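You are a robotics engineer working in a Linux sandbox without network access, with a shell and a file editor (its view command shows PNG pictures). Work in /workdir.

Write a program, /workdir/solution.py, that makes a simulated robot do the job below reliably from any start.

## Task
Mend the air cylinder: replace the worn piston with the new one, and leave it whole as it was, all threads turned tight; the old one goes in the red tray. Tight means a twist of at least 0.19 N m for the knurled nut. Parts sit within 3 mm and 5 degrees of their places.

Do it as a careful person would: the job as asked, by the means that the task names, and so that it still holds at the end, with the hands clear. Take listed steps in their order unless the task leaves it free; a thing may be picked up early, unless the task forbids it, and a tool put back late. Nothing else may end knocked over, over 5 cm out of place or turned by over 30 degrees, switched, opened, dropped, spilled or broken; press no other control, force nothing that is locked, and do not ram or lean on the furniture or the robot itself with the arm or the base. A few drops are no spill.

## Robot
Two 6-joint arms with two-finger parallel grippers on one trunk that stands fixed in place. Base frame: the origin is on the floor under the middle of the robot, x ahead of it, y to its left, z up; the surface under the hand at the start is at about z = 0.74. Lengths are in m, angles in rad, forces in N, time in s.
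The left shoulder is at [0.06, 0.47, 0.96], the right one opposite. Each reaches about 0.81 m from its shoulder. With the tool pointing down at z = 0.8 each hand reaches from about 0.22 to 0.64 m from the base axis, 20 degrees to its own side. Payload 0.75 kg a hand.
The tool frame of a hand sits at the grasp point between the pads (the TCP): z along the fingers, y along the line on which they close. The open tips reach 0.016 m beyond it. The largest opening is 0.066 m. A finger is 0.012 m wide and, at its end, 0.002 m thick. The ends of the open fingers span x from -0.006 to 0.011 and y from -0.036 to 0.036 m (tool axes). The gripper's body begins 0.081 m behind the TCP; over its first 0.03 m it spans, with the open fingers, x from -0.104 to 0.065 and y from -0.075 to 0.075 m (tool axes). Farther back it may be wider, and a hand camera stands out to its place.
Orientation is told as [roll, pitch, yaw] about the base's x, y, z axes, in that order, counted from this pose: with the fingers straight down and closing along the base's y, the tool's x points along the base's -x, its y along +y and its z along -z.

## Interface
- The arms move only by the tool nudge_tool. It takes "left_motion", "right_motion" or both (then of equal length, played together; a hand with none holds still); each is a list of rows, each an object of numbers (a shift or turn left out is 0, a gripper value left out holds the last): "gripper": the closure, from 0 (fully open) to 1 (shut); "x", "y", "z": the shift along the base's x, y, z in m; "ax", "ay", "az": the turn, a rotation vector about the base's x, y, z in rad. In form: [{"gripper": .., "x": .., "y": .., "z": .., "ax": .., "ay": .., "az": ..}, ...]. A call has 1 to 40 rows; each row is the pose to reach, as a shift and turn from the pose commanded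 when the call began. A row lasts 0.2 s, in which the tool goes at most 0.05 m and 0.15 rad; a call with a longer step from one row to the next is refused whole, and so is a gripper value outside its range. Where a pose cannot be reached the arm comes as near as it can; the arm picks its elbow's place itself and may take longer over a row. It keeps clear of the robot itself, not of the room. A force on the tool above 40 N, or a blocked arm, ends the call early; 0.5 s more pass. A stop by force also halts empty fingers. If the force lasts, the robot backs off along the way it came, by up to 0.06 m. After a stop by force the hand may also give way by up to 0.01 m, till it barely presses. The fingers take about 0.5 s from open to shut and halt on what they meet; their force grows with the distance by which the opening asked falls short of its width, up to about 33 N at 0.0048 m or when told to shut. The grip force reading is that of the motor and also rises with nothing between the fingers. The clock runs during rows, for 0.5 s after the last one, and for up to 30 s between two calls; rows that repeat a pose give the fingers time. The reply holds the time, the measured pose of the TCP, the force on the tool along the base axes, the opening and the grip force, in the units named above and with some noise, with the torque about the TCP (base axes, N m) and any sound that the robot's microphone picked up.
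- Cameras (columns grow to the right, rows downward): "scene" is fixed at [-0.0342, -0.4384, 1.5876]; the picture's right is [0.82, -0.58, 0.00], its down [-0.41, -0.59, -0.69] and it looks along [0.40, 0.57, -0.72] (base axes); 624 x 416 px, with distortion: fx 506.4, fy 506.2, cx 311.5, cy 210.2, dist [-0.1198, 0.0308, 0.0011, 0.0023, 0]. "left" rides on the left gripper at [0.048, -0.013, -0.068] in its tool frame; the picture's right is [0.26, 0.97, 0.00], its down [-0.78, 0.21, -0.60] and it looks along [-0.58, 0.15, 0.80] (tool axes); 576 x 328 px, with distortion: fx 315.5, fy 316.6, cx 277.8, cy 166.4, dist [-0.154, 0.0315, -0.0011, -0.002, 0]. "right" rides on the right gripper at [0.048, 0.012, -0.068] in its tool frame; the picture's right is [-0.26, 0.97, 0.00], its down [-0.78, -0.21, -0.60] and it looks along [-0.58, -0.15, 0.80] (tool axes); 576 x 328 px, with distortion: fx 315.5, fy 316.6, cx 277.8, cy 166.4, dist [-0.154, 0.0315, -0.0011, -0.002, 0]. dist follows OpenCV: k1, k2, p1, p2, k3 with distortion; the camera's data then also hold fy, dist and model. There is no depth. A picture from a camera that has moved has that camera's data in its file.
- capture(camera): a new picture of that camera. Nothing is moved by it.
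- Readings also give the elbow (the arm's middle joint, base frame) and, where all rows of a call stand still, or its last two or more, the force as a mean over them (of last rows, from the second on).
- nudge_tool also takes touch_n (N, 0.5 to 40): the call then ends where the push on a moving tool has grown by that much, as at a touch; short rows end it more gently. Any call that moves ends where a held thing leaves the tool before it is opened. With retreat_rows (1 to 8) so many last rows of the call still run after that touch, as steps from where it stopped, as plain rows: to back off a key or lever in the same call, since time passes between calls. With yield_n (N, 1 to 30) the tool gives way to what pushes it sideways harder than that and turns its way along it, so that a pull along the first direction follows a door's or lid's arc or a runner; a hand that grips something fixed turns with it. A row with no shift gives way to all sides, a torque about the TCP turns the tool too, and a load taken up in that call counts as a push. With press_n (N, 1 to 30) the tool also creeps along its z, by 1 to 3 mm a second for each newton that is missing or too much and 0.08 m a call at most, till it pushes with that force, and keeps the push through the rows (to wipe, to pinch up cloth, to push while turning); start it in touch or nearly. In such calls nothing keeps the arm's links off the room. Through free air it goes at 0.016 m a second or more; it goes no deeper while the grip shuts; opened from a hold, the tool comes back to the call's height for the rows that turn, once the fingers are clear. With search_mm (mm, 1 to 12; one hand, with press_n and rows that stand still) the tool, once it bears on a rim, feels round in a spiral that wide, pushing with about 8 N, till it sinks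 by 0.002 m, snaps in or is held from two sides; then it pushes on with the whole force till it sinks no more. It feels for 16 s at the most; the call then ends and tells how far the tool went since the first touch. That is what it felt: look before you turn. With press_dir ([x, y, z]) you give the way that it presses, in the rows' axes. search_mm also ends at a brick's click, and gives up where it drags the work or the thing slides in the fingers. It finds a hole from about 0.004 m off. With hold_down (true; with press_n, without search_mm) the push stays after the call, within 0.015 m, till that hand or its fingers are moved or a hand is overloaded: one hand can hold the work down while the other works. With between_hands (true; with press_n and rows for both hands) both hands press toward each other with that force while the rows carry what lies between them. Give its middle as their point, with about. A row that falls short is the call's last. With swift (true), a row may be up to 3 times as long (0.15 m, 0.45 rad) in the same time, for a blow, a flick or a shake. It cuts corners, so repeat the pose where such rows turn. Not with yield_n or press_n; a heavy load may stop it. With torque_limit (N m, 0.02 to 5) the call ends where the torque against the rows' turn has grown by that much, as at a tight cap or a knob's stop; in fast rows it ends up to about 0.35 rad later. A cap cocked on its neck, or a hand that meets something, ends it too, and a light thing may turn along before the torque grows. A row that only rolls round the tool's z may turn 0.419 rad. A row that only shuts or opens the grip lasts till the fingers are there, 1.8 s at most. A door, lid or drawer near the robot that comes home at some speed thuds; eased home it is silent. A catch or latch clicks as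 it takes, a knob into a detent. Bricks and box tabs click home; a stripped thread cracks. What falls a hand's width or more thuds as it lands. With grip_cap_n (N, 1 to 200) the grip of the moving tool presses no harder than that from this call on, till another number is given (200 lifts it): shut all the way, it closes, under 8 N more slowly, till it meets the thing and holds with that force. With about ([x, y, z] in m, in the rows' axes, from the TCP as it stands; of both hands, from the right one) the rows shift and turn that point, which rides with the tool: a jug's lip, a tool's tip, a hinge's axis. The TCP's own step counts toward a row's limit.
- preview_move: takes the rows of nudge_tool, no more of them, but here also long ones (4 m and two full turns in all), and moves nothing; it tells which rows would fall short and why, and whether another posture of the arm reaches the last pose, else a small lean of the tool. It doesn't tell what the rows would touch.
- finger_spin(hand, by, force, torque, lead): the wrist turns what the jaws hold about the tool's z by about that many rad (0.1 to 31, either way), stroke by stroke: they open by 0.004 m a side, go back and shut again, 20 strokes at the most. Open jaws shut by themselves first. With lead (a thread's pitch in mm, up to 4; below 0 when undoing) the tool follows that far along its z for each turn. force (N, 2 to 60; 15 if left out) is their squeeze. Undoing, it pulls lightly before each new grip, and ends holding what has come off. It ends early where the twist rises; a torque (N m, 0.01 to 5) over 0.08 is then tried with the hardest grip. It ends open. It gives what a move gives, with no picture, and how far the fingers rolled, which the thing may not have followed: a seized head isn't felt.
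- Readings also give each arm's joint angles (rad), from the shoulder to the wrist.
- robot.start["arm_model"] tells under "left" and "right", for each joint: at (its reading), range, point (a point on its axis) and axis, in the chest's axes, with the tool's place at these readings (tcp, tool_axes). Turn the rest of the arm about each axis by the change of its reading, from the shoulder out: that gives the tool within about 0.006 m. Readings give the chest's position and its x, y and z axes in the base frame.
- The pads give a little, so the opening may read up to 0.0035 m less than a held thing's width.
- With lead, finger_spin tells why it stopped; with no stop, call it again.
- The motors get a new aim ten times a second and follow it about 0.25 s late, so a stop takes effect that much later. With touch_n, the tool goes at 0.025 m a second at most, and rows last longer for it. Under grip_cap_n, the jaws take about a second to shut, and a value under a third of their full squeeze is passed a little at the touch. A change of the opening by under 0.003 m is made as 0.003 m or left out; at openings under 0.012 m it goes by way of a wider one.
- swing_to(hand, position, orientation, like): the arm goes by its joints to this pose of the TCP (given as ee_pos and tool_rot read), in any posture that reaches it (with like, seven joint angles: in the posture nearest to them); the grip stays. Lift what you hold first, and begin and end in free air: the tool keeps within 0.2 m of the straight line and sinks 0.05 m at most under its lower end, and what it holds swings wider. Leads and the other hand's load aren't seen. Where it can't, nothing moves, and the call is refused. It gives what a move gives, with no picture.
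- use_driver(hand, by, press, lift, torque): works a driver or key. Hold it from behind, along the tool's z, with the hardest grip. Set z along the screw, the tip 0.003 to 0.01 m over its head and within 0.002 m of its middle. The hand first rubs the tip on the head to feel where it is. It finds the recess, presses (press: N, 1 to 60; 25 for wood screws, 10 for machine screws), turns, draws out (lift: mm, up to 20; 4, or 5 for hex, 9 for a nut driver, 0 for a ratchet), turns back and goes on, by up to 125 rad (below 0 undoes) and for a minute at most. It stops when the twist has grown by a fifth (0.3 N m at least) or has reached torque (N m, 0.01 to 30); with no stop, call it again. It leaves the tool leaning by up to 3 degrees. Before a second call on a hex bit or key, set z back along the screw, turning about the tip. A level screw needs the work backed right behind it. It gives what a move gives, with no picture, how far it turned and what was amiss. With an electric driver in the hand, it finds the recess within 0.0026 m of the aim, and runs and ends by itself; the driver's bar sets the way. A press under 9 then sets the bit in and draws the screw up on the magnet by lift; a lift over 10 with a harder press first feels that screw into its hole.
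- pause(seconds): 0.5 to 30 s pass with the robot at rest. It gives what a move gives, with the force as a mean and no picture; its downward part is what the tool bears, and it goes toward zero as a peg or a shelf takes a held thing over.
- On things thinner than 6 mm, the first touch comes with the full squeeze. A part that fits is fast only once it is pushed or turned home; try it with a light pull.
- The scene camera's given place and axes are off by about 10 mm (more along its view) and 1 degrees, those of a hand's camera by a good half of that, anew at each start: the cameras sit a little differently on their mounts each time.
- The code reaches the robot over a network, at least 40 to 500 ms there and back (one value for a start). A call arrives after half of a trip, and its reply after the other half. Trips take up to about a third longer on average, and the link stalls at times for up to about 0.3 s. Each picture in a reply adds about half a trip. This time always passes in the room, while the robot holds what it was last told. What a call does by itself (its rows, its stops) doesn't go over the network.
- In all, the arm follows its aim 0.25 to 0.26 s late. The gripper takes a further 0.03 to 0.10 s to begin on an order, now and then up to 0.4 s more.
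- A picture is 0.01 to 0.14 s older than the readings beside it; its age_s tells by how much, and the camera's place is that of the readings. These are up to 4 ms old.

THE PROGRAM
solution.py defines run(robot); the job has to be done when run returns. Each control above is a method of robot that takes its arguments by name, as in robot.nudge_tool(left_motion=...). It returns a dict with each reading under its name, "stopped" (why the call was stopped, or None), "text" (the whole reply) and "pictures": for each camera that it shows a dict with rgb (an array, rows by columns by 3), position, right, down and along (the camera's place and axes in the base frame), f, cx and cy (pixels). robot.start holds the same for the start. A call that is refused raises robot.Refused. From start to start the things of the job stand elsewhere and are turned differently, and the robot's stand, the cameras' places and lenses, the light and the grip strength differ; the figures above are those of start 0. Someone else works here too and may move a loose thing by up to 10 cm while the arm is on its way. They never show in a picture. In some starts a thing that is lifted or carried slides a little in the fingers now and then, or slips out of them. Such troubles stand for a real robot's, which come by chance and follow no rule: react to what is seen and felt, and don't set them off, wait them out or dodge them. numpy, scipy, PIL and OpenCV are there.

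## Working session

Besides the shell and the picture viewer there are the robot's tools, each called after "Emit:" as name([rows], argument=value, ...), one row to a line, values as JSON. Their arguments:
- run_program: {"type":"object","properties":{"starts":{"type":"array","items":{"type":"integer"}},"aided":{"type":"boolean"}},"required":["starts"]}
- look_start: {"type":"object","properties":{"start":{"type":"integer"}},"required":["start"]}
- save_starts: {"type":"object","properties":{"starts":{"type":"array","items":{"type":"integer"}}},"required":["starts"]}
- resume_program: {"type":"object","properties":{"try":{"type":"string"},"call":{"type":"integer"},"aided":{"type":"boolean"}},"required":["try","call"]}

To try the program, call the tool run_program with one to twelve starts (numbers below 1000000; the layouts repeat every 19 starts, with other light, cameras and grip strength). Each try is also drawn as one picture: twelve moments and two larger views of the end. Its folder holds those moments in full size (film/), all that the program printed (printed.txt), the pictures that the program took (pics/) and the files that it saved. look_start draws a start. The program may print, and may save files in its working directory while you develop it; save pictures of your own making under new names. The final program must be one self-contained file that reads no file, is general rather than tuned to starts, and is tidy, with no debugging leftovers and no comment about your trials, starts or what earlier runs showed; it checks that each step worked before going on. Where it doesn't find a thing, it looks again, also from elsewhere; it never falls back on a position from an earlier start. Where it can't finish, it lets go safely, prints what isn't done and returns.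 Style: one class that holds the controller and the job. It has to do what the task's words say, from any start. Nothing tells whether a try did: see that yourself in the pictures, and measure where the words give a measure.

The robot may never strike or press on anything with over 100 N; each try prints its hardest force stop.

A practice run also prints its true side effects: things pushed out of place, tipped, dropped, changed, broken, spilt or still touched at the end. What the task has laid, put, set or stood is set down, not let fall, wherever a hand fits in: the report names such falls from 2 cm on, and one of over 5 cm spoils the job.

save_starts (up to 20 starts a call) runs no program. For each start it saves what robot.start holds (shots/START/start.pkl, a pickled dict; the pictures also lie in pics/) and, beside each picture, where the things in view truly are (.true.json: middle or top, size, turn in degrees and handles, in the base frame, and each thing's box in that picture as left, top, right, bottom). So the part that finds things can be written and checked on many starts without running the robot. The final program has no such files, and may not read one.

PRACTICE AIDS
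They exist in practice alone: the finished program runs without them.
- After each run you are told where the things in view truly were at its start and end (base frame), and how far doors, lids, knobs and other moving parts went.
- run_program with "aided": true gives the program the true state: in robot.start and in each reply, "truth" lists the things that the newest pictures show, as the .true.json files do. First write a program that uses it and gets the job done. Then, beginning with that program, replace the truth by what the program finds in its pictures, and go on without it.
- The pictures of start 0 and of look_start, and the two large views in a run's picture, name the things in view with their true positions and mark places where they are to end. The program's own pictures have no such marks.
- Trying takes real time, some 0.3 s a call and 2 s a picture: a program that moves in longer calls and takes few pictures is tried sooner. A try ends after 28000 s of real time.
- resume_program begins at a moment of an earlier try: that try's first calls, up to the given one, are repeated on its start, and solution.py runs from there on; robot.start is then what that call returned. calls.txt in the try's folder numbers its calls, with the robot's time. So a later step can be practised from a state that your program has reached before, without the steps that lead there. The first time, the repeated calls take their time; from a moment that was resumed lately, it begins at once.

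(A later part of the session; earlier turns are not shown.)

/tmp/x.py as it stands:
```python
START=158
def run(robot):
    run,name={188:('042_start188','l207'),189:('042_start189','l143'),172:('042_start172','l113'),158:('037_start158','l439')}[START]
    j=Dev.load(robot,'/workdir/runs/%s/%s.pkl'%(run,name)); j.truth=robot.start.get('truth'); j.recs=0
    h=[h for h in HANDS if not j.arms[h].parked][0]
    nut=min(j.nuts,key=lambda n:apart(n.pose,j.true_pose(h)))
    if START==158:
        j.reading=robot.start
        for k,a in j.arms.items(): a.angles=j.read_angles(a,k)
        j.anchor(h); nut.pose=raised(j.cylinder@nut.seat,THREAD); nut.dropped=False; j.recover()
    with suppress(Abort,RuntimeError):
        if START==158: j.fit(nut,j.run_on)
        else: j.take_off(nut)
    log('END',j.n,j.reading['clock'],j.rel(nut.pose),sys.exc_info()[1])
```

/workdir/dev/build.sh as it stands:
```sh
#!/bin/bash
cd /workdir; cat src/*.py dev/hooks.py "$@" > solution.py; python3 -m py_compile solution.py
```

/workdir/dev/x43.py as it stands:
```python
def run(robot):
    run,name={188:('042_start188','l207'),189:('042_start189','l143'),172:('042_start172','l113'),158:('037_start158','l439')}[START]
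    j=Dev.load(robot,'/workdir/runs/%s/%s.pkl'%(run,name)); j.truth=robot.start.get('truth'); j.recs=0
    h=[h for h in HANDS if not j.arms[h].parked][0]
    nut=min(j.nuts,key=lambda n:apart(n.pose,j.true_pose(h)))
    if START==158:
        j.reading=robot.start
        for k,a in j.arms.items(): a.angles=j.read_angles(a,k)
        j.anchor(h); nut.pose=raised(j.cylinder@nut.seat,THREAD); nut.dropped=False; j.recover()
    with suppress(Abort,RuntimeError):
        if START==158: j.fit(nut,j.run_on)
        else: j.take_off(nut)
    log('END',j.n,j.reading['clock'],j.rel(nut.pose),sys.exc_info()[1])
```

```bash
cd /workdir; d=$(ls -d runs/*_start188 | tail -1); sed 's/\[(.*)\] //' $d/dev.log | cut -c1-150; (echo "START=172"; cat dev/x43.py) > /tmp/x.py; dev/build.sh /tmp/x.py
```

```text
 #209 near nut [ 74.8 310.9 -86.1] err [ 1.1  0.2 -0.1] tilt 90.1/90
 #209 located nut left lean 0.00 [ 74.5 311.4 -85.9]
  #210 l close pos -0.5 1.8 -0.3 | tilt 0.06 q7 -0.99 | lag 3 3 -2 0 -1 1 | F -0.9 -0.8 0.3 Mz -0.07 | open 0.0338 0.0
  #212 l rise 0.032 pos -0.7 0.5 31.1 | tilt 0.06 q7 -0.99 | lag 0 -3 -2 1 -2 -4 | F -0.7 0.3 -0.4 Mz -0.03 | open 0.0232 33.0
  #213 grip nut 0.46 35 19 contact [ 3.1 -0.2  6.5] axis [-0.999 -0.   ] at [ 73.5 312.8 -54.8] err [ 1.8  0.2 -1. ] tilt 91.4/90 F [-0.7, 0.3, -0.4]
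 #215 set_down nut [ 97.9 315.1 -98. ] clear 39.1
  #220 grip nut 0.47 34 19 contact [ 3.4 -0.2  6.5] axis [-1. -0.] at [106.3 306.  -49.6] err [ 1.2  0.7 -0.9] tilt 92.1/89 F [-0.2, 1.0, -0.7]
  #221 l release z=-0.6 tip 1.57 pos 488.5 262.9 758.1 | tilt 0.00 q7 -2.72 | lag 3 5 1 -3 -3 -4 | F -1.9 1.6 1.3 Mz 0.0 | open 0.0232 32.8
 #225 near nut [104.3 305.7 -86. ] err [ 1.1 -0.6  0.1] tilt 89.9/90
 #225 located nut left lean 0.00 [105.6 306.3 -86.3]
  #226 l close pos -0.3 0.8 0.5 | tilt 0.35 q7 -2.29 | lag 0 5 -3 7 0 7 | F -1.2 0.2 0.4 Mz 0.01 | open 0.0342 0.0
  #228 l rise 0.032 pos 0.6 -0.3 32.3 | tilt 0.36 q7 -2.35 | lag 0 -1 -2 -4 4 -4 | F 1.8 -1.1 -2.2 Mz 0.01 | open 0.0232 33.5
  #229 grip nut 0.69 52 19 contact [ 3.3 -0.1  7.5] axis [-0.943  0.004] at [105.3 305.  -53.6] err [ 1.  -0.3 -0.8] tilt 90.9/91 F [1.8, -1.1, -2.2]
 #231 set_down nut [ 97.9 315.1 -98. ] clear 39.1
  #233 grip nut 0.71 53 19 contact [3.2 0.1 7.6] axis [-0.943  0.008] at [104.5 305.8 -51.5] err [ 1.3  0.5 -0.6] tilt 90.1/90 F [-0.1, 0.7, -1.1]
  #234 l release z=-0.8 tip 1.57 pos 487.0 264.4 757.6 | tilt 0.34 q7 -2.30 | lag -1 5 -1 4 -2 3 | F -1.6 -0.7 1.4 Mz 0.02 | open 0.0232 33.2
 #238 near nut [105.3 306.2 -85.8] err [1.1 0.  0.3] tilt 89.6/90
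 #238 located nut left lean 0.00 [105.2 305.9 -86.5]
  #239 l close pos -0.4 0.1 0.1 | tilt 0.35 q7 -2.27 | lag 1 3 -1 -2 -2 -1 | F -1.8 0.0 -0.2 Mz -0.02 | open 0.0342 0.1
  #241 l rise 0.032 pos -0.7 0.2 30.1 | tilt 0.35 q7 -2.33 | lag 0 -4 -2 -1 3 -1 | F 1.1 0.1 -2.1 Mz -0.01 | open 0.0232 33.2
  #242 grip nut 0.69 50 19 contact [2.8 0.  7.2] axis [-0.94   0.004] at [104.7 305.9 -55.8] err [ 0.5 -0.3 -0.9] tilt 90.3/90 F [1.1, 0.1, -2.1]
 #244 set_down nut [ 97.9 315.1 -98. ] clear 39.1
  #246 grip nut 0.66 49 19 contact [2.8 0.3 7.1] axis [-0.94   0.006] at [104.  307.1 -52.5] err [ 0.8 -0.2 -0.5] tilt 89.9/90 F [0.7, -0.5, -1.6]
  #247 l release z=-0.2 tip 1.58 pos 489.0 263.3 757.8 | tilt 0.35 q7 -2.27 | lag 1 4 4 -6 -2 -4 | F 0.7 0.7 -0.8 Mz -0.01 | open 0.0232 32.6
 #251 near nut [106.6 305.2 -85.7] err [ 1.4 -0.   0.3] tilt 89.9/90
 #251 located nut left lean 0.00 [106.7 305.  -85.9]
  #252 l close pos -0.5 0.5 0.5 | tilt 0.35 q7 -2.28 | lag 0 5 -4 3 2 -2 | F -0.5 0.0 -1.4 Mz -0.03 | open 0.0342 0.1
  #254 l rise 0.032 pos -0.7 0.2 30.3 | tilt 0.34 q7 -2.35 | lag 0 -5 -1 0 -2 1 | F -0.4 -1.1 -1.2 Mz 0.01 | open 0.0232 32.7
  #255 grip nut 0.69 51 19 contact [3.5 0.2 7.6] axis [-0.943  0.006] at [105.7 305.3 -55.6] err [ 1.5  0.1 -0.7] tilt 90.3/90 F [-0.4, -1.1, -1.2]
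 #257 set_down nut [ 97.9 315.1 -98. ] clear 39.1
  #259 grip nut 0.67 49 19 contact [ 3.5 -0.1  7.7] axis [-0.943  0.005] at [105.7 306.1 -51. ] err [ 1.5 -0.2 -0.1] tilt 90.1/90 F [0.5, -1.2, -0.8]
  #260 l release z=-0.6 tip 1.57 pos 485.9 264.9 757.8 | tilt 0.34 q7 -2.30 | lag 0 7 -2 6 -3 7 | F -3.6 0.3 0.9 Mz 0.02 | open 0.0232 32.7
 #264 near nut [104.6 306.3 -85.5] err [1.5 0.1 0.5] tilt 89.6/90
 #264 located nut left lean 0.00 [104.4 306.3 -86.3]
  #265 l close pos 0.4 -0.1 0.2 | tilt 0.35 q7 -2.29 | lag -1 2 1 10 -1 12 | F -0.4 -0.9 0.7 Mz 0.01 | open 0.0342 0.1
!! #267 t=613.8 nudge_tool | stopped in row 6 (left hand): the held thing left the tool; the commanded pose is now the measured one
!! RECOVER the nut slipped out of the fingers | persist attempt pick rise rise move follow follow send
 #276 near nut [106.6 305.4 -85.9] err [1.7 0.3 0.2] tilt 89.9/90
 #281 near nut [107.3 304.  -85.7] err [ 2.5 -1.   0.3] tilt 90.1/90
 #281 located nut left lean 0.00 [106.6 305.4 -85.9]
  #282 l close pos 0.5 0.7 0.8 | tilt 0.75 q7 2.42 | lag 0 5 -1 5 6 2 | F -1.1 -0.2 0.6 Mz 0.08 | open 0.0338 0.1
  #284 l rise 0.032 pos 0.8 -0.4 31.4 | tilt 0.75 q7 2.25 | lag 0 -5 3 -6 -1 -11 | F 2.1 -0.8 -0.6 Mz 0.0 | open 0.0232 32.5
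  #285 grip nut 0.82 46 7 contact [ 3.7 -0.3  5.9] axis [ 0.73  -0.013] at [107.9 304.9 -53.7] err [ 2.1 -1.1  1.4] tilt 89.8/90 F [2.1, -0.8, -0.6]
 #287 set_down nut [ 97.9 315.1 -98. ] clear 39.4
  #292 grip nut 0.69 40 19 contact [ 3.7 -0.1  6. ] axis [ 0.745 -0.009] at [ 99.6 313.5 -64.3] err [ 1.5 -0.  -0. ] tilt 12.7/12 F [3.2, -3.1, -1.6]
  #293 l release z=-0.5 tip 0.22 pos 493.9 254.2 755.1 | tilt 0.62 q7 0.37 | lag 2 0 10 -4 -11 -9 | F -0.9 0.5 3.6 Mz 0.03 | open 0.0232 33.3
 #299 near nut [ 99.3 312.7 -98.6] err [ 1.3 -0.3 -1.1] tilt 0.1/0
 #299 located nut left lean 0.00 [ 99.5 312.6 -96.8]
END 299 687.7 [ 99.3 312.7 -98.6] None
```

Emit:
resume_program(try="042_start172", call=113, aided=true)

```text
start 172: the program ran to its end; ended at 451 s after 54 calls; force stops 0; side effects: none; picture: runs/046_start172/film.png
truly, at the start (base frame, m): new piston middle [0.387, 0.104, 0.802], turned -128.0 degrees; cylinder head middle [0.476, -0.11, 0.839], turned -90.0 degrees; knurled nut middle [0.438, -0.072, 0.846], turned -90.0 degrees; knurled nut middle [0.514, -0.072, 0.846], turned -90.0 degrees; knurled nut middle [0.438, -0.148, 0.846], turned -90.0 degrees; knurled nut middle [0.514, -0.148, 0.846], turned -90.0 degrees; worn piston middle [0.476, -0.11, 0.832], turned -90.0 degrees; red tray top [0.547, 0.096, 0.744], turned -96.0 degrees; red tray middle [0.547, 0.096, 0.755], turned -96.0 degrees; black lead middle [0.438, 0.29, 0.743]; black plug middle [0.562, 0.265, 0.746], turned -90.0 degrees; black plug middle [0.562, 0.315, 0.746], turned -90.0 degrees; black lead middle [0.438, 0.39, 0.743]; black plug middle [0.562, 0.365, 0.746], turned -90.0 degrees
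truly, at the end (base frame, m): new piston middle [0.387, 0.104, 0.802], turned -128.0 degrees; cylinder head middle [0.476, -0.11, 0.839], turned -90.0 degrees; knurled nut middle [0.41, -0.235, 0.749], turned -16.0 degrees; knurled nut middle [0.469, -0.255, 0.749], turned -106.0 degrees; knurled nut middle [0.514, -0.148, 0.846], turned -90.0 degrees; worn piston middle [0.476, -0.11, 0.832], turned -90.0 degrees; red tray top [0.547, 0.096, 0.744], turned -96.0 degrees; black lead middle [0.438, 0.39, 0.743]; red tray middle [0.547, 0.096, 0.755], turned -96.0 degrees; black lead middle [0.438, 0.29, 0.743]; cylinder leaflet middle [0.771, -0.082, 0.873], turned -81.0 degrees; black plug middle [0.562, 0.415, 0.746], turned -90.0 degrees; black plug middle [0.562, 0.464, 0.746], turned -90.0 degrees; black plug middle [0.562, 0.365, 0.746], turned -90.0 degrees; black plug middle [0.562, 0.315, 0.746], turned -90.0 degrees; black plug middle [0.562, 0.265, 0.746], turned -90.0 degrees
```

```bash
cd /workdir; d=$(ls -d runs/*_start172 | tail -1); sed 's/\[(.*)\] //' $d/dev.log | cut -c1-150; (echo "START=158"; cat dev/x43.py) > /tmp/x.py; dev/build.sh /tmp/x.py
```

```text
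  #115 sight right True 0.98 54 0.9 1.6 0.2 1.2 -1.1 -1.6
 #115 near nut [38.5 38.7  0.4] err [0.6 0.7 0.9] tilt 0.3/0
 #115 located nut right lean 0.10 [ -57.5 -115.2  -98. ]
  #119 r stroke -2.9 h=1.5 pos -0.6 -0.3 27.1 | tilt 0.11 q7 -2.89 | lag 1 2 -2 -2 2 -8 | F 0.5 1.3 2.9 Mz -0.04 | open 0.0234 33.2
  #125 r stroke -2.9 h=2.7 pos -0.6 -0.2 27.2 | tilt 0.11 q7 -2.89 | lag 0 6 2 -1 -1 -14 | F -1.7 -0.5 2.7 Mz -0.03 | open 0.0234 33.1
  #129 r stroke -2.9 h=3.8 pos -0.3 -0.2 25.5 | tilt 0.11 q7 -2.89 | lag 1 -2 -1 -2 3 -10 | F 2.1 1.6 -0.3 Mz -0.04 | open 0.0234 33.1
  #133 r stroke -2.9 h=5.0 pos 0.0 -0.0 25.3 | tilt 0.11 q7 -2.89 | lag 0 2 -10 0 12 -7 | F 4.7 4.0 3.4 Mz -0.01 | open 0.0234 32.7
  #139 r stroke -2.9 h=6.1 pos -0.3 0.1 26.4 | tilt 0.11 q7 -2.89 | lag 0 -1 4 -1 0 -9 | F 0.3 -0.2 0.6 Mz -0.06 | open 0.0234 33.1
  #143 r stroke -2.9 h=7.3 pos -0.2 -0.2 27.0 | tilt 0.11 q7 -2.89 | lag 1 8 -5 -3 6 -12 | F 0.0 0.5 -1.4 Mz -0.01 | open 0.0234 32.9
  #144 r rise 0.015 pos -0.3 0.3 0.7 | tilt 0.10 q7 -2.89 | lag -1 -17 -8 0 15 0 | F 3.6 3.9 -19.3 Mz 0.05 | open 0.0234 32.5
  #149 r stroke -2.9 h=7.5 pos -0.9 -0.8 28.2 | tilt 0.11 q7 -2.89 | lag 0 6 -11 0 6 -6 | F 1.8 0.7 0.7 Mz 0.03 | open 0.0231 32.9
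  #150 r rise 0.015 pos -1.4 -0.5 9.7 | tilt 0.10 q7 -2.89 | lag -1 2 -15 -1 7 0 | F 3.3 2.5 -0.9 Mz 0.01 | open 0.0231 32.5
  #152 grip nut 0.71 42 19 contact [-0.3 -0.1  7.4] axis [-0.06  -0.025] at [ 36.7 105.4  32.9] err [0.4 0.5 0.9] tilt 20.9/19 F [3.0, 2.4, -0.7]
 #154 set_down nut [ -67.5 -125.2  -98. ] clear 38.3
  #159 grip nut 0.68 40 19 contact [-0.4 -0.1  7.6] axis [-0.057 -0.018] at [ -66.1 -122.8  -61.2] err [0.  0.2 0.3] tilt 0.6/1 F [1.3, 0.6, 0.0]
  #160 r release z=0.1 tip 0.01 pos 411.5 -230.1 759.3 | tilt 0.06 q7 -1.64 | lag 0 7 1 -1 2 1 | F -0.7 -0.2 2.6 Mz -0.02 | open 0.0231 32.8
 #167 near nut [ -66.8 -124.7  -98.7] err [-0.8  0.4 -1.2] tilt 0.1/0
 #167 located nut right lean 0.00 [ -66.3 -124.5  -97.8]
END 167 449.9 [ -66.8 -124.7  -98.7] None
```

Emit:
resume_program(try="037_start158", call=461, aided=true)

```text
start 158: the program ran to its end; ended at 2187 s after 420 calls; force stops 0; side effects: none; picture: runs/047_start158/film.png
truly, at the start (base frame, m): new piston middle [0.332, 0.175, 0.802], turned -71.0 degrees; cylinder head middle [0.426, -0.01, 0.839], turned -90.0 degrees; knurled nut middle [0.388, 0.028, 0.846], turned -90.0 degrees; knurled nut middle [0.464, 0.028, 0.846], turned -90.0 degrees; knurled nut middle [0.388, -0.048, 0.846], turned -90.0 degrees; knurled nut middle [0.464, -0.048, 0.846], turned -90.0 degrees; worn piston middle [0.426, -0.01, 0.832], turned -90.0 degrees; red tray top [0.489, 0.154, 0.744], turned -92.0 degrees; red tray middle [0.489, 0.154, 0.755], turned -92.0 degrees; black lead middle [0.388, 0.39, 0.743]; black plug middle [0.512, 0.365, 0.746], turned -90.0 degrees; black plug middle [0.512, 0.415, 0.746], turned -90.0 degrees; black lead middle [0.388, 0.49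, 0.743]; black plug middle [0.512, 0.465, 0.746], turned -90.0 degrees; cylinder leaflet middle [0.736, 0.0, 0.873], turned -73.0 degrees; black plug middle [0.512, 0.515, 0.746], turned -90.0 degrees
truly, at the end (base frame, m): new piston middle [0.426, -0.01, 0.832], turned -75.0 degrees; cylinder head middle [0.426, -0.01, 0.839], turned -89.0 degrees; knurled nut middle [0.436, 0.279, 0.749], turned -95.0 degrees; knurled nut middle [0.464, 0.028, 0.847], turned 96.0 degrees; knurled nut middle [0.388, -0.048, 0.847], turned 58.0 degrees; knurled nut middle [0.355, -0.127, 0.749], turned 114.0 degrees; worn piston middle [0.491, 0.154, 0.806], turned -74.0 degrees; red tray top [0.487, 0.155, 0.744], turned -94.0 degrees; red tray middle [0.487, 0.155, 0.755], turned -94.0 degrees; cylinder leaflet middle [0.746, -0.003, 0.873], turned -75.0 degrees; black lead middle [0.388, 0.39, 0.743]; black plug middle [0.512, 0.415, 0.746], turned -90.0 degrees
```

```bash
cd /workdir; d=$(ls -d runs/*_start158 | tail -1); sed 's/\[(.*)\] //' $d/dev.log | cut -c1-150 | head -70
```

```text
!! RECOVER None | 
  #448 sight left True 0.88 63 0.1 0.7 0.6 1.7 3.3 3.3
 #448 near nut None NONE err [76.1 75.9  7. ] tilt 0.0/0
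 #448 scan left nut [] [118.3  74.6 -98. ] err [ 0.3  2.6 -5.5] tilt 0.0/135
 #452 near nut None NONE err [ 0.3  2.6 -5.5] tilt 0.0/135
 #452 scan left nut [] None 
 #456 scan left nut [] [ 39.8  79.6 -98. ] err [-78.2   7.6  -5.5] tilt 0.0/135
  #459 sight left True 0.77 144 -0.1 -0.7 -0.0 -1.5 3.0 -0.6
 #459 near nut None NONE err [-78.2   7.6  -5.5] tilt 0.0/135
 #459 scan left nut [] None 
 #461 scan scene nut [] [ 79.8  54.6 -98. ] err [-38.2 -17.4  -5.5] tilt 0.0/135
 #465 near nut None NONE err [-38.2 -17.4  -5.5] tilt 0.0/135
 #465 scan left nut [] None 
 #465 scan right nut [] [112.3  59.6 -98. ] err [ -5.7 -12.4  -5.5] tilt 0.0/135
!! RECOVER a pose is out of the left arm's reach | persist attempt locate locate cross move follow follow solve
  #474 sight left True 0.89 62 -0.3 1.0 -1.4 1.7 3.2 2.2
 #474 near nut None NONE err [76.1 75.9  7. ] tilt 0.0/0
 #474 scan left nut [] [116.3  74.6 -98. ] err [-1.7  2.6 -5.5] tilt 0.0/135
 #478 near nut None NONE err [-1.7  2.6 -5.5] tilt 0.0/135
 #478 scan left nut [] None 
 #482 scan left nut [] None 
 #484 scan scene nut [] [132.3  69.6 -98. ] err [14.3 -2.4 -5.5] tilt 0.0/135
 #488 near nut [119.8  66.4 -79.7] err [-1.2 -0.8 -2. ] tilt 137.4/135
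 #493 near nut [116.9  62.  -81.7] err [-0.8 -2.3 -1.3] tilt 114.8/135
 #495 near nut None NONE err [-0.8 -2.3 -1.3] tilt 114.8/135
 #495 scan left nut [] None 
 #495 scan right nut [] [112.3  58.4 -98. ] err [ -5.7 -13.6  -5.5] tilt 0.0/135
 #497 near nut [120.5  66.  -76.8] err [-0.5  0.1  2.2] tilt 126.3/135
 #499 near nut [116.2  60.4 -82.8] err [-1.6 -4.1 -2.8] tilt 117.7/135
 #499 located nut left lean 0.19 [120.5  66.  -76.8]
!! RECOVER there is no room to grip the nut | persist attempt pick grip_loose grip_loose
 #504 near nut [117.1  62.1 -81.8] err [-0.5 -2.2 -1.4] tilt 114.4/135
 #504 located nut left lean 0.19 [116.2  60.4 -82.8]
!! RECOVER there is no room to grip the nut | persist attempt pick grip_loose grip_loose
 #509 near nut None NONE err [-0.5 -2.2 -1.4] tilt 114.4/135
 #509 scan left nut [] [118.3  67.6 -98. ] err [ 0.3 -4.4 -5.5] tilt 0.0/135
 #511 near nut None NONE err [ 0.3 -4.4 -5.5] tilt 0.0/135
 #511 scan left nut [] None 
 #515 scan left nut [] [117.3 229.6 -98. ] err [107.3 -59.4  -0.5] tilt 0.0/0
 #519 near nut None NONE err [107.3 -59.4  -0.5] tilt 0.0/0
 #519 scan left nut [] None 
 #521 scan scene nut [] None 
 #521 scan right nut [] [126.1  84.6 -98. ] err [ 8.1 12.6 -5.5] tilt 0.0/135
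 #526 near nut [121.2  65.2 -79. ] err [ 0.6 -1.  -0.7] tilt 131.6/135
 #528 near nut None NONE err [ 0.6 -1.  -0.7] tilt 131.6/135
 #528 scan left nut [] None 
 #532 scan left nut [] [107.3  79.6 -98. ] err [-10.7   7.6  -5.5] tilt 0.0/135
 #535 near nut None NONE err [-10.7   7.6  -5.5] tilt 0.0/135
 #535 scan left nut [] None 
 #539 scan left nut [] None 
 #542 scan left nut [] None 
 #545 scan left nut [] None 
 #552 scan right nut [] [34.8 49.6  0. ] err [72.8 87.6 -0.5] tilt 0.0/0
  #559 sight left True 0.83 48 0.8 -0.4 0.6 -6.9 -0.5 2.6
 #559 near nut None NONE err [72.8 87.6 -0.5] tilt 0.0/0
 #559 scan left nut [] [127.3  79.6 -98. ] err [ 9.3  7.6 -5.5] tilt 0.0/135
 #563 near nut None NONE err [ 9.3  7.6 -5.5] tilt 0.0/135
 #563 scan left nut [] None 
 #570 scan right nut [] None 
 #573 scan right nut [] [47.3 22.1  0. ] err [85.3 60.1 -0.5] tilt 0.0/0
  #579 sight left True 0.78 104 0.0 -0.3 0.2 1.6 -1.3 -0.2
 #579 near nut None NONE err [85.3 60.1 -0.5] tilt 0.0/0
 #579 scan left nut [] None 
 #581 scan scene nut [] [171.3 240.6 -98. ] err [161.3 -48.4  -0.5] tilt 0.0/0
 #586 near nut None NONE err [161.3 -48.4  -0.5] tilt 0.0/0
 #586 scan left nut [] None 
 #586 scan right nut [] [127.3  94.6 -98. ] err [ 9.3 22.6 -5.5] tilt 0.0/135
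 #591 near nut None NONE err [ 9.3 22.6 -5.5] tilt 0.0/135
 #591 scan left nut [] None 
 #599 scan right nut [] [ 87.3  82.1 -98. ] err [-30.7  10.1  -5.5] tilt 0.0/135
```

```bash
cd /workdir && cat src/*.py > solution.py && python3 -m py_compile solution.py && wc -l solution.py && awk 'length>120' solution.py | wc -l && grep -n -i -E "truth|dev\.log|open\(|start [0-9]|trial|debug|imwrite|pickle" solution.py | head; grep -n "0.02 \* abs" solution.py
```

```text
2011 solution.py
0
1165:            trials = [shifted(expected @ frame(axes=turn(yaw * UP)), expected[:3, 3] * scale)
1167:            rough = best(slide_edges(view, edges_at, trials, 80)).pose
1517:                cost += 0.02 * abs(held - np.clip(held, *part.leans)) + 0.02 * abs(across[2]) + 0.003 * lean
1660:            cost = apart(place, near) + 0.02 * abs(swing) + self.exposure(arm.part, place)
```

```bash
cd /workdir && sed -n 1470,1560p solution.py
```

```text
        if not options:
            raise RuntimeError("there is no free place for the %s" % part.name)
        return min(options, key=lambda trip: trip.cost)

    def trip_home(self, part):
        """The trip home or, where that takes too much lean, to a place from which it takes less."""
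        direct = self.trip(part, part.pose, self.home(part))
        direct.home = True
        if direct.lean > MAX_LEAN:
            with suppress(RuntimeError):
                aside = self.trip_aside(part)
                if aside.onward < direct.lean - 0.1:
                    return aside
        return direct

    def exposure(self, part, place):
        """A cost for places so near the bench's edge that a part which falls there might go over it."""
        return 2 * max(part.margin - self.inland[cell_of(place[:3, 3])], 0)

    def grasp_pose(self, hand, part, lean):
        """The tool's pose for gripping a part, clear of other things; after setbacks, another than the best."""
        out, things, fitted = self.outward(hand, part.pose[:3, 3]), self.obstacles(part), self.on_axis(part)
        if part is self.head:
            askew = bearing(part.pose[:3, 0]) - bearing(self.cylinder[:3, 0])
            yaws = [self.outward(hand, self.cylinder[:3, 3]) + askew]
        else:
            yaws = [out] if fitted else out + SWINGS[np.abs(SWINGS) * lean < 0.25]
        poses = [self.reachable(hand, gripping(part, tool_pose(UP, yaw, lean)[:3, :3]), middle_of(part))
                 for yaw in yaws]
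        poses.sort(key=lambda pose: round(crowding(part, pose, things) + 0.01 * (tilt_of(pose) - lean), 3))
        if fitted:
            return poses[0]
        usual = poses if is_upright(part.pose) and not is_toppled(part) else []
        options = (pose for pose in chain(usual, self.other_grasps(hand, part))
                   if gaps(apply(pose, part.hand[4:]), things).min() > 0.002 and self.can_reach(hand, pose))
        return [poses[0], *islice(options, 1 + self.arms[hand].setbacks // 2)][-1]

    def other_grasps(self, hand, part):
        """Grips from all sides on a fallen or cramped part: first those that have room and let it be stood up."""
        things, axis, options = self.obstacles(part), part.pose[:3, 2], []
        for yaw, lean, side in product(bearing(axis) + np.arange(16) * np.pi / 8, (0.06, 0.35, 0.62, 0.75), (1, -1)):
            along = tool_pose(UP, yaw, lean)[:3, 2]
            across = side * np.cross(along, axis) / max(norm(np.cross(along, axis)), 1e-9)
            if abs(across[2]) < 0.36 and across.any():
                pose = gripping(part, np.c_[np.cross(across, along), across, along])
                held = slant(inverse(pose) @ part.pose)
                cost = crowding(part, pose, things) + crowding(part, pose @ frame((0, 0, -0.045)), things)
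                cost += 0.02 * abs(held - np.clip(held, *part.leans)) + 0.02 * abs(across[2]) + 0.003 * lean
                options.append((cost + 0.001 * angle_between(pose, self.true_pose(hand)), pose))
        yield from (pose for _, pose in sorted(options, key=lambda option: option[0]))

    def carrying(self, hand, target, yaw=None):
        """The tool's pose that puts the held part at the target; a round part may be turned to suit the yaw."""
        arm = self.arms[hand]
        pose = target @ inverse(arm.grip)
        if arm.part is not self.head:
            yaw = self.outward(hand, target[:3, 3]) if yaw is None else yaw
            pose = turned_about(pose, target[:3, 3], (yaw - yaw_of(pose)) * UP)
        return self.reachable(hand, pose, apply(target, arm.part.foot * UP))

    def placing(self, hand, place, yaw):
        """The tool's pose that rests the held part on a place: upright if it can lean so far, else on side or top."""
        arm = self.arms[hand]
        wanted = wrap(slant(arm.grip) - np.array([0, 1, -1, 2]) * np.pi / 2)
        leans = wanted.clip(*arm.part.leans)
        lean = leans[np.abs(wanted - leans).clip(min=0.4).argmin()]
        axes = (tool_pose(UP, yaw, lean) @ arm.grip)[:3, :3]
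        return resting(arm.part, apply(place, arm.part.foot * UP), axes) @ inverse(arm.grip)

    def free_places(self, part, near):
        """Poses in which the part would stand on bare bench, clear of all else, the nearest to a pose first."""
        cells = GRID[::2, ::2] + TABLE * UP
        room = cv2.distanceTransform(self.bench.astype(np.uint8), cv2.DIST_L2, 5)[::2, ::2] * CELL
        beside = np.abs(cells[..., 1] - self.cylinder[1, 3]) < 0.365 - max(part.half, 0.04)
        ahead = (cells[..., 0] > 0.26 + part.half / 2) & (cells[..., 0] < self.cylinder[0, 3] + 0.1)
        cells = cells[(room > max(part.half, 0.03)) & beside & ahead]
        things = self.obstacles(part) + [(shapes, pose) for shapes, pose in self.reserved if shapes is not part.shapes]
        cells = cells[gaps(cells + 0.008 * UP, things) > max(part.half + 0.012, 0.04)]
        corners = (part.shapes[0].corners[::2] * (1, 1, 0) + 0.008 * UP) @ self.cylinder[:3, :3].T
        cells = cells[gaps(cells[:, None] + corners, things).min(1) > 0.01] - part.foot * UP
        order = np.linalg.norm(cells - near[:3, 3], axis=1).argsort()
        return [frame(cell, self.cylinder[:3, :3]) for cell in cells[order]]

    # ------------------------------------------------------------------------------ handling

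    def grip_loose(self, hand, part, lean):
        grasp = self.grasp_pose(hand, part, lean)
        room = gaps(apply(grasp, part.hand), [(self.cylinder_shapes(), self.cylinder)]).min()
        if not self.on_axis(part) and (room < 0 or not self.can_reach(hand, grasp)):
            raise RuntimeError("there is no room to grip the %s" % part.name)
        above = self.reachable(hand, raised(grasp, 0.03))
```

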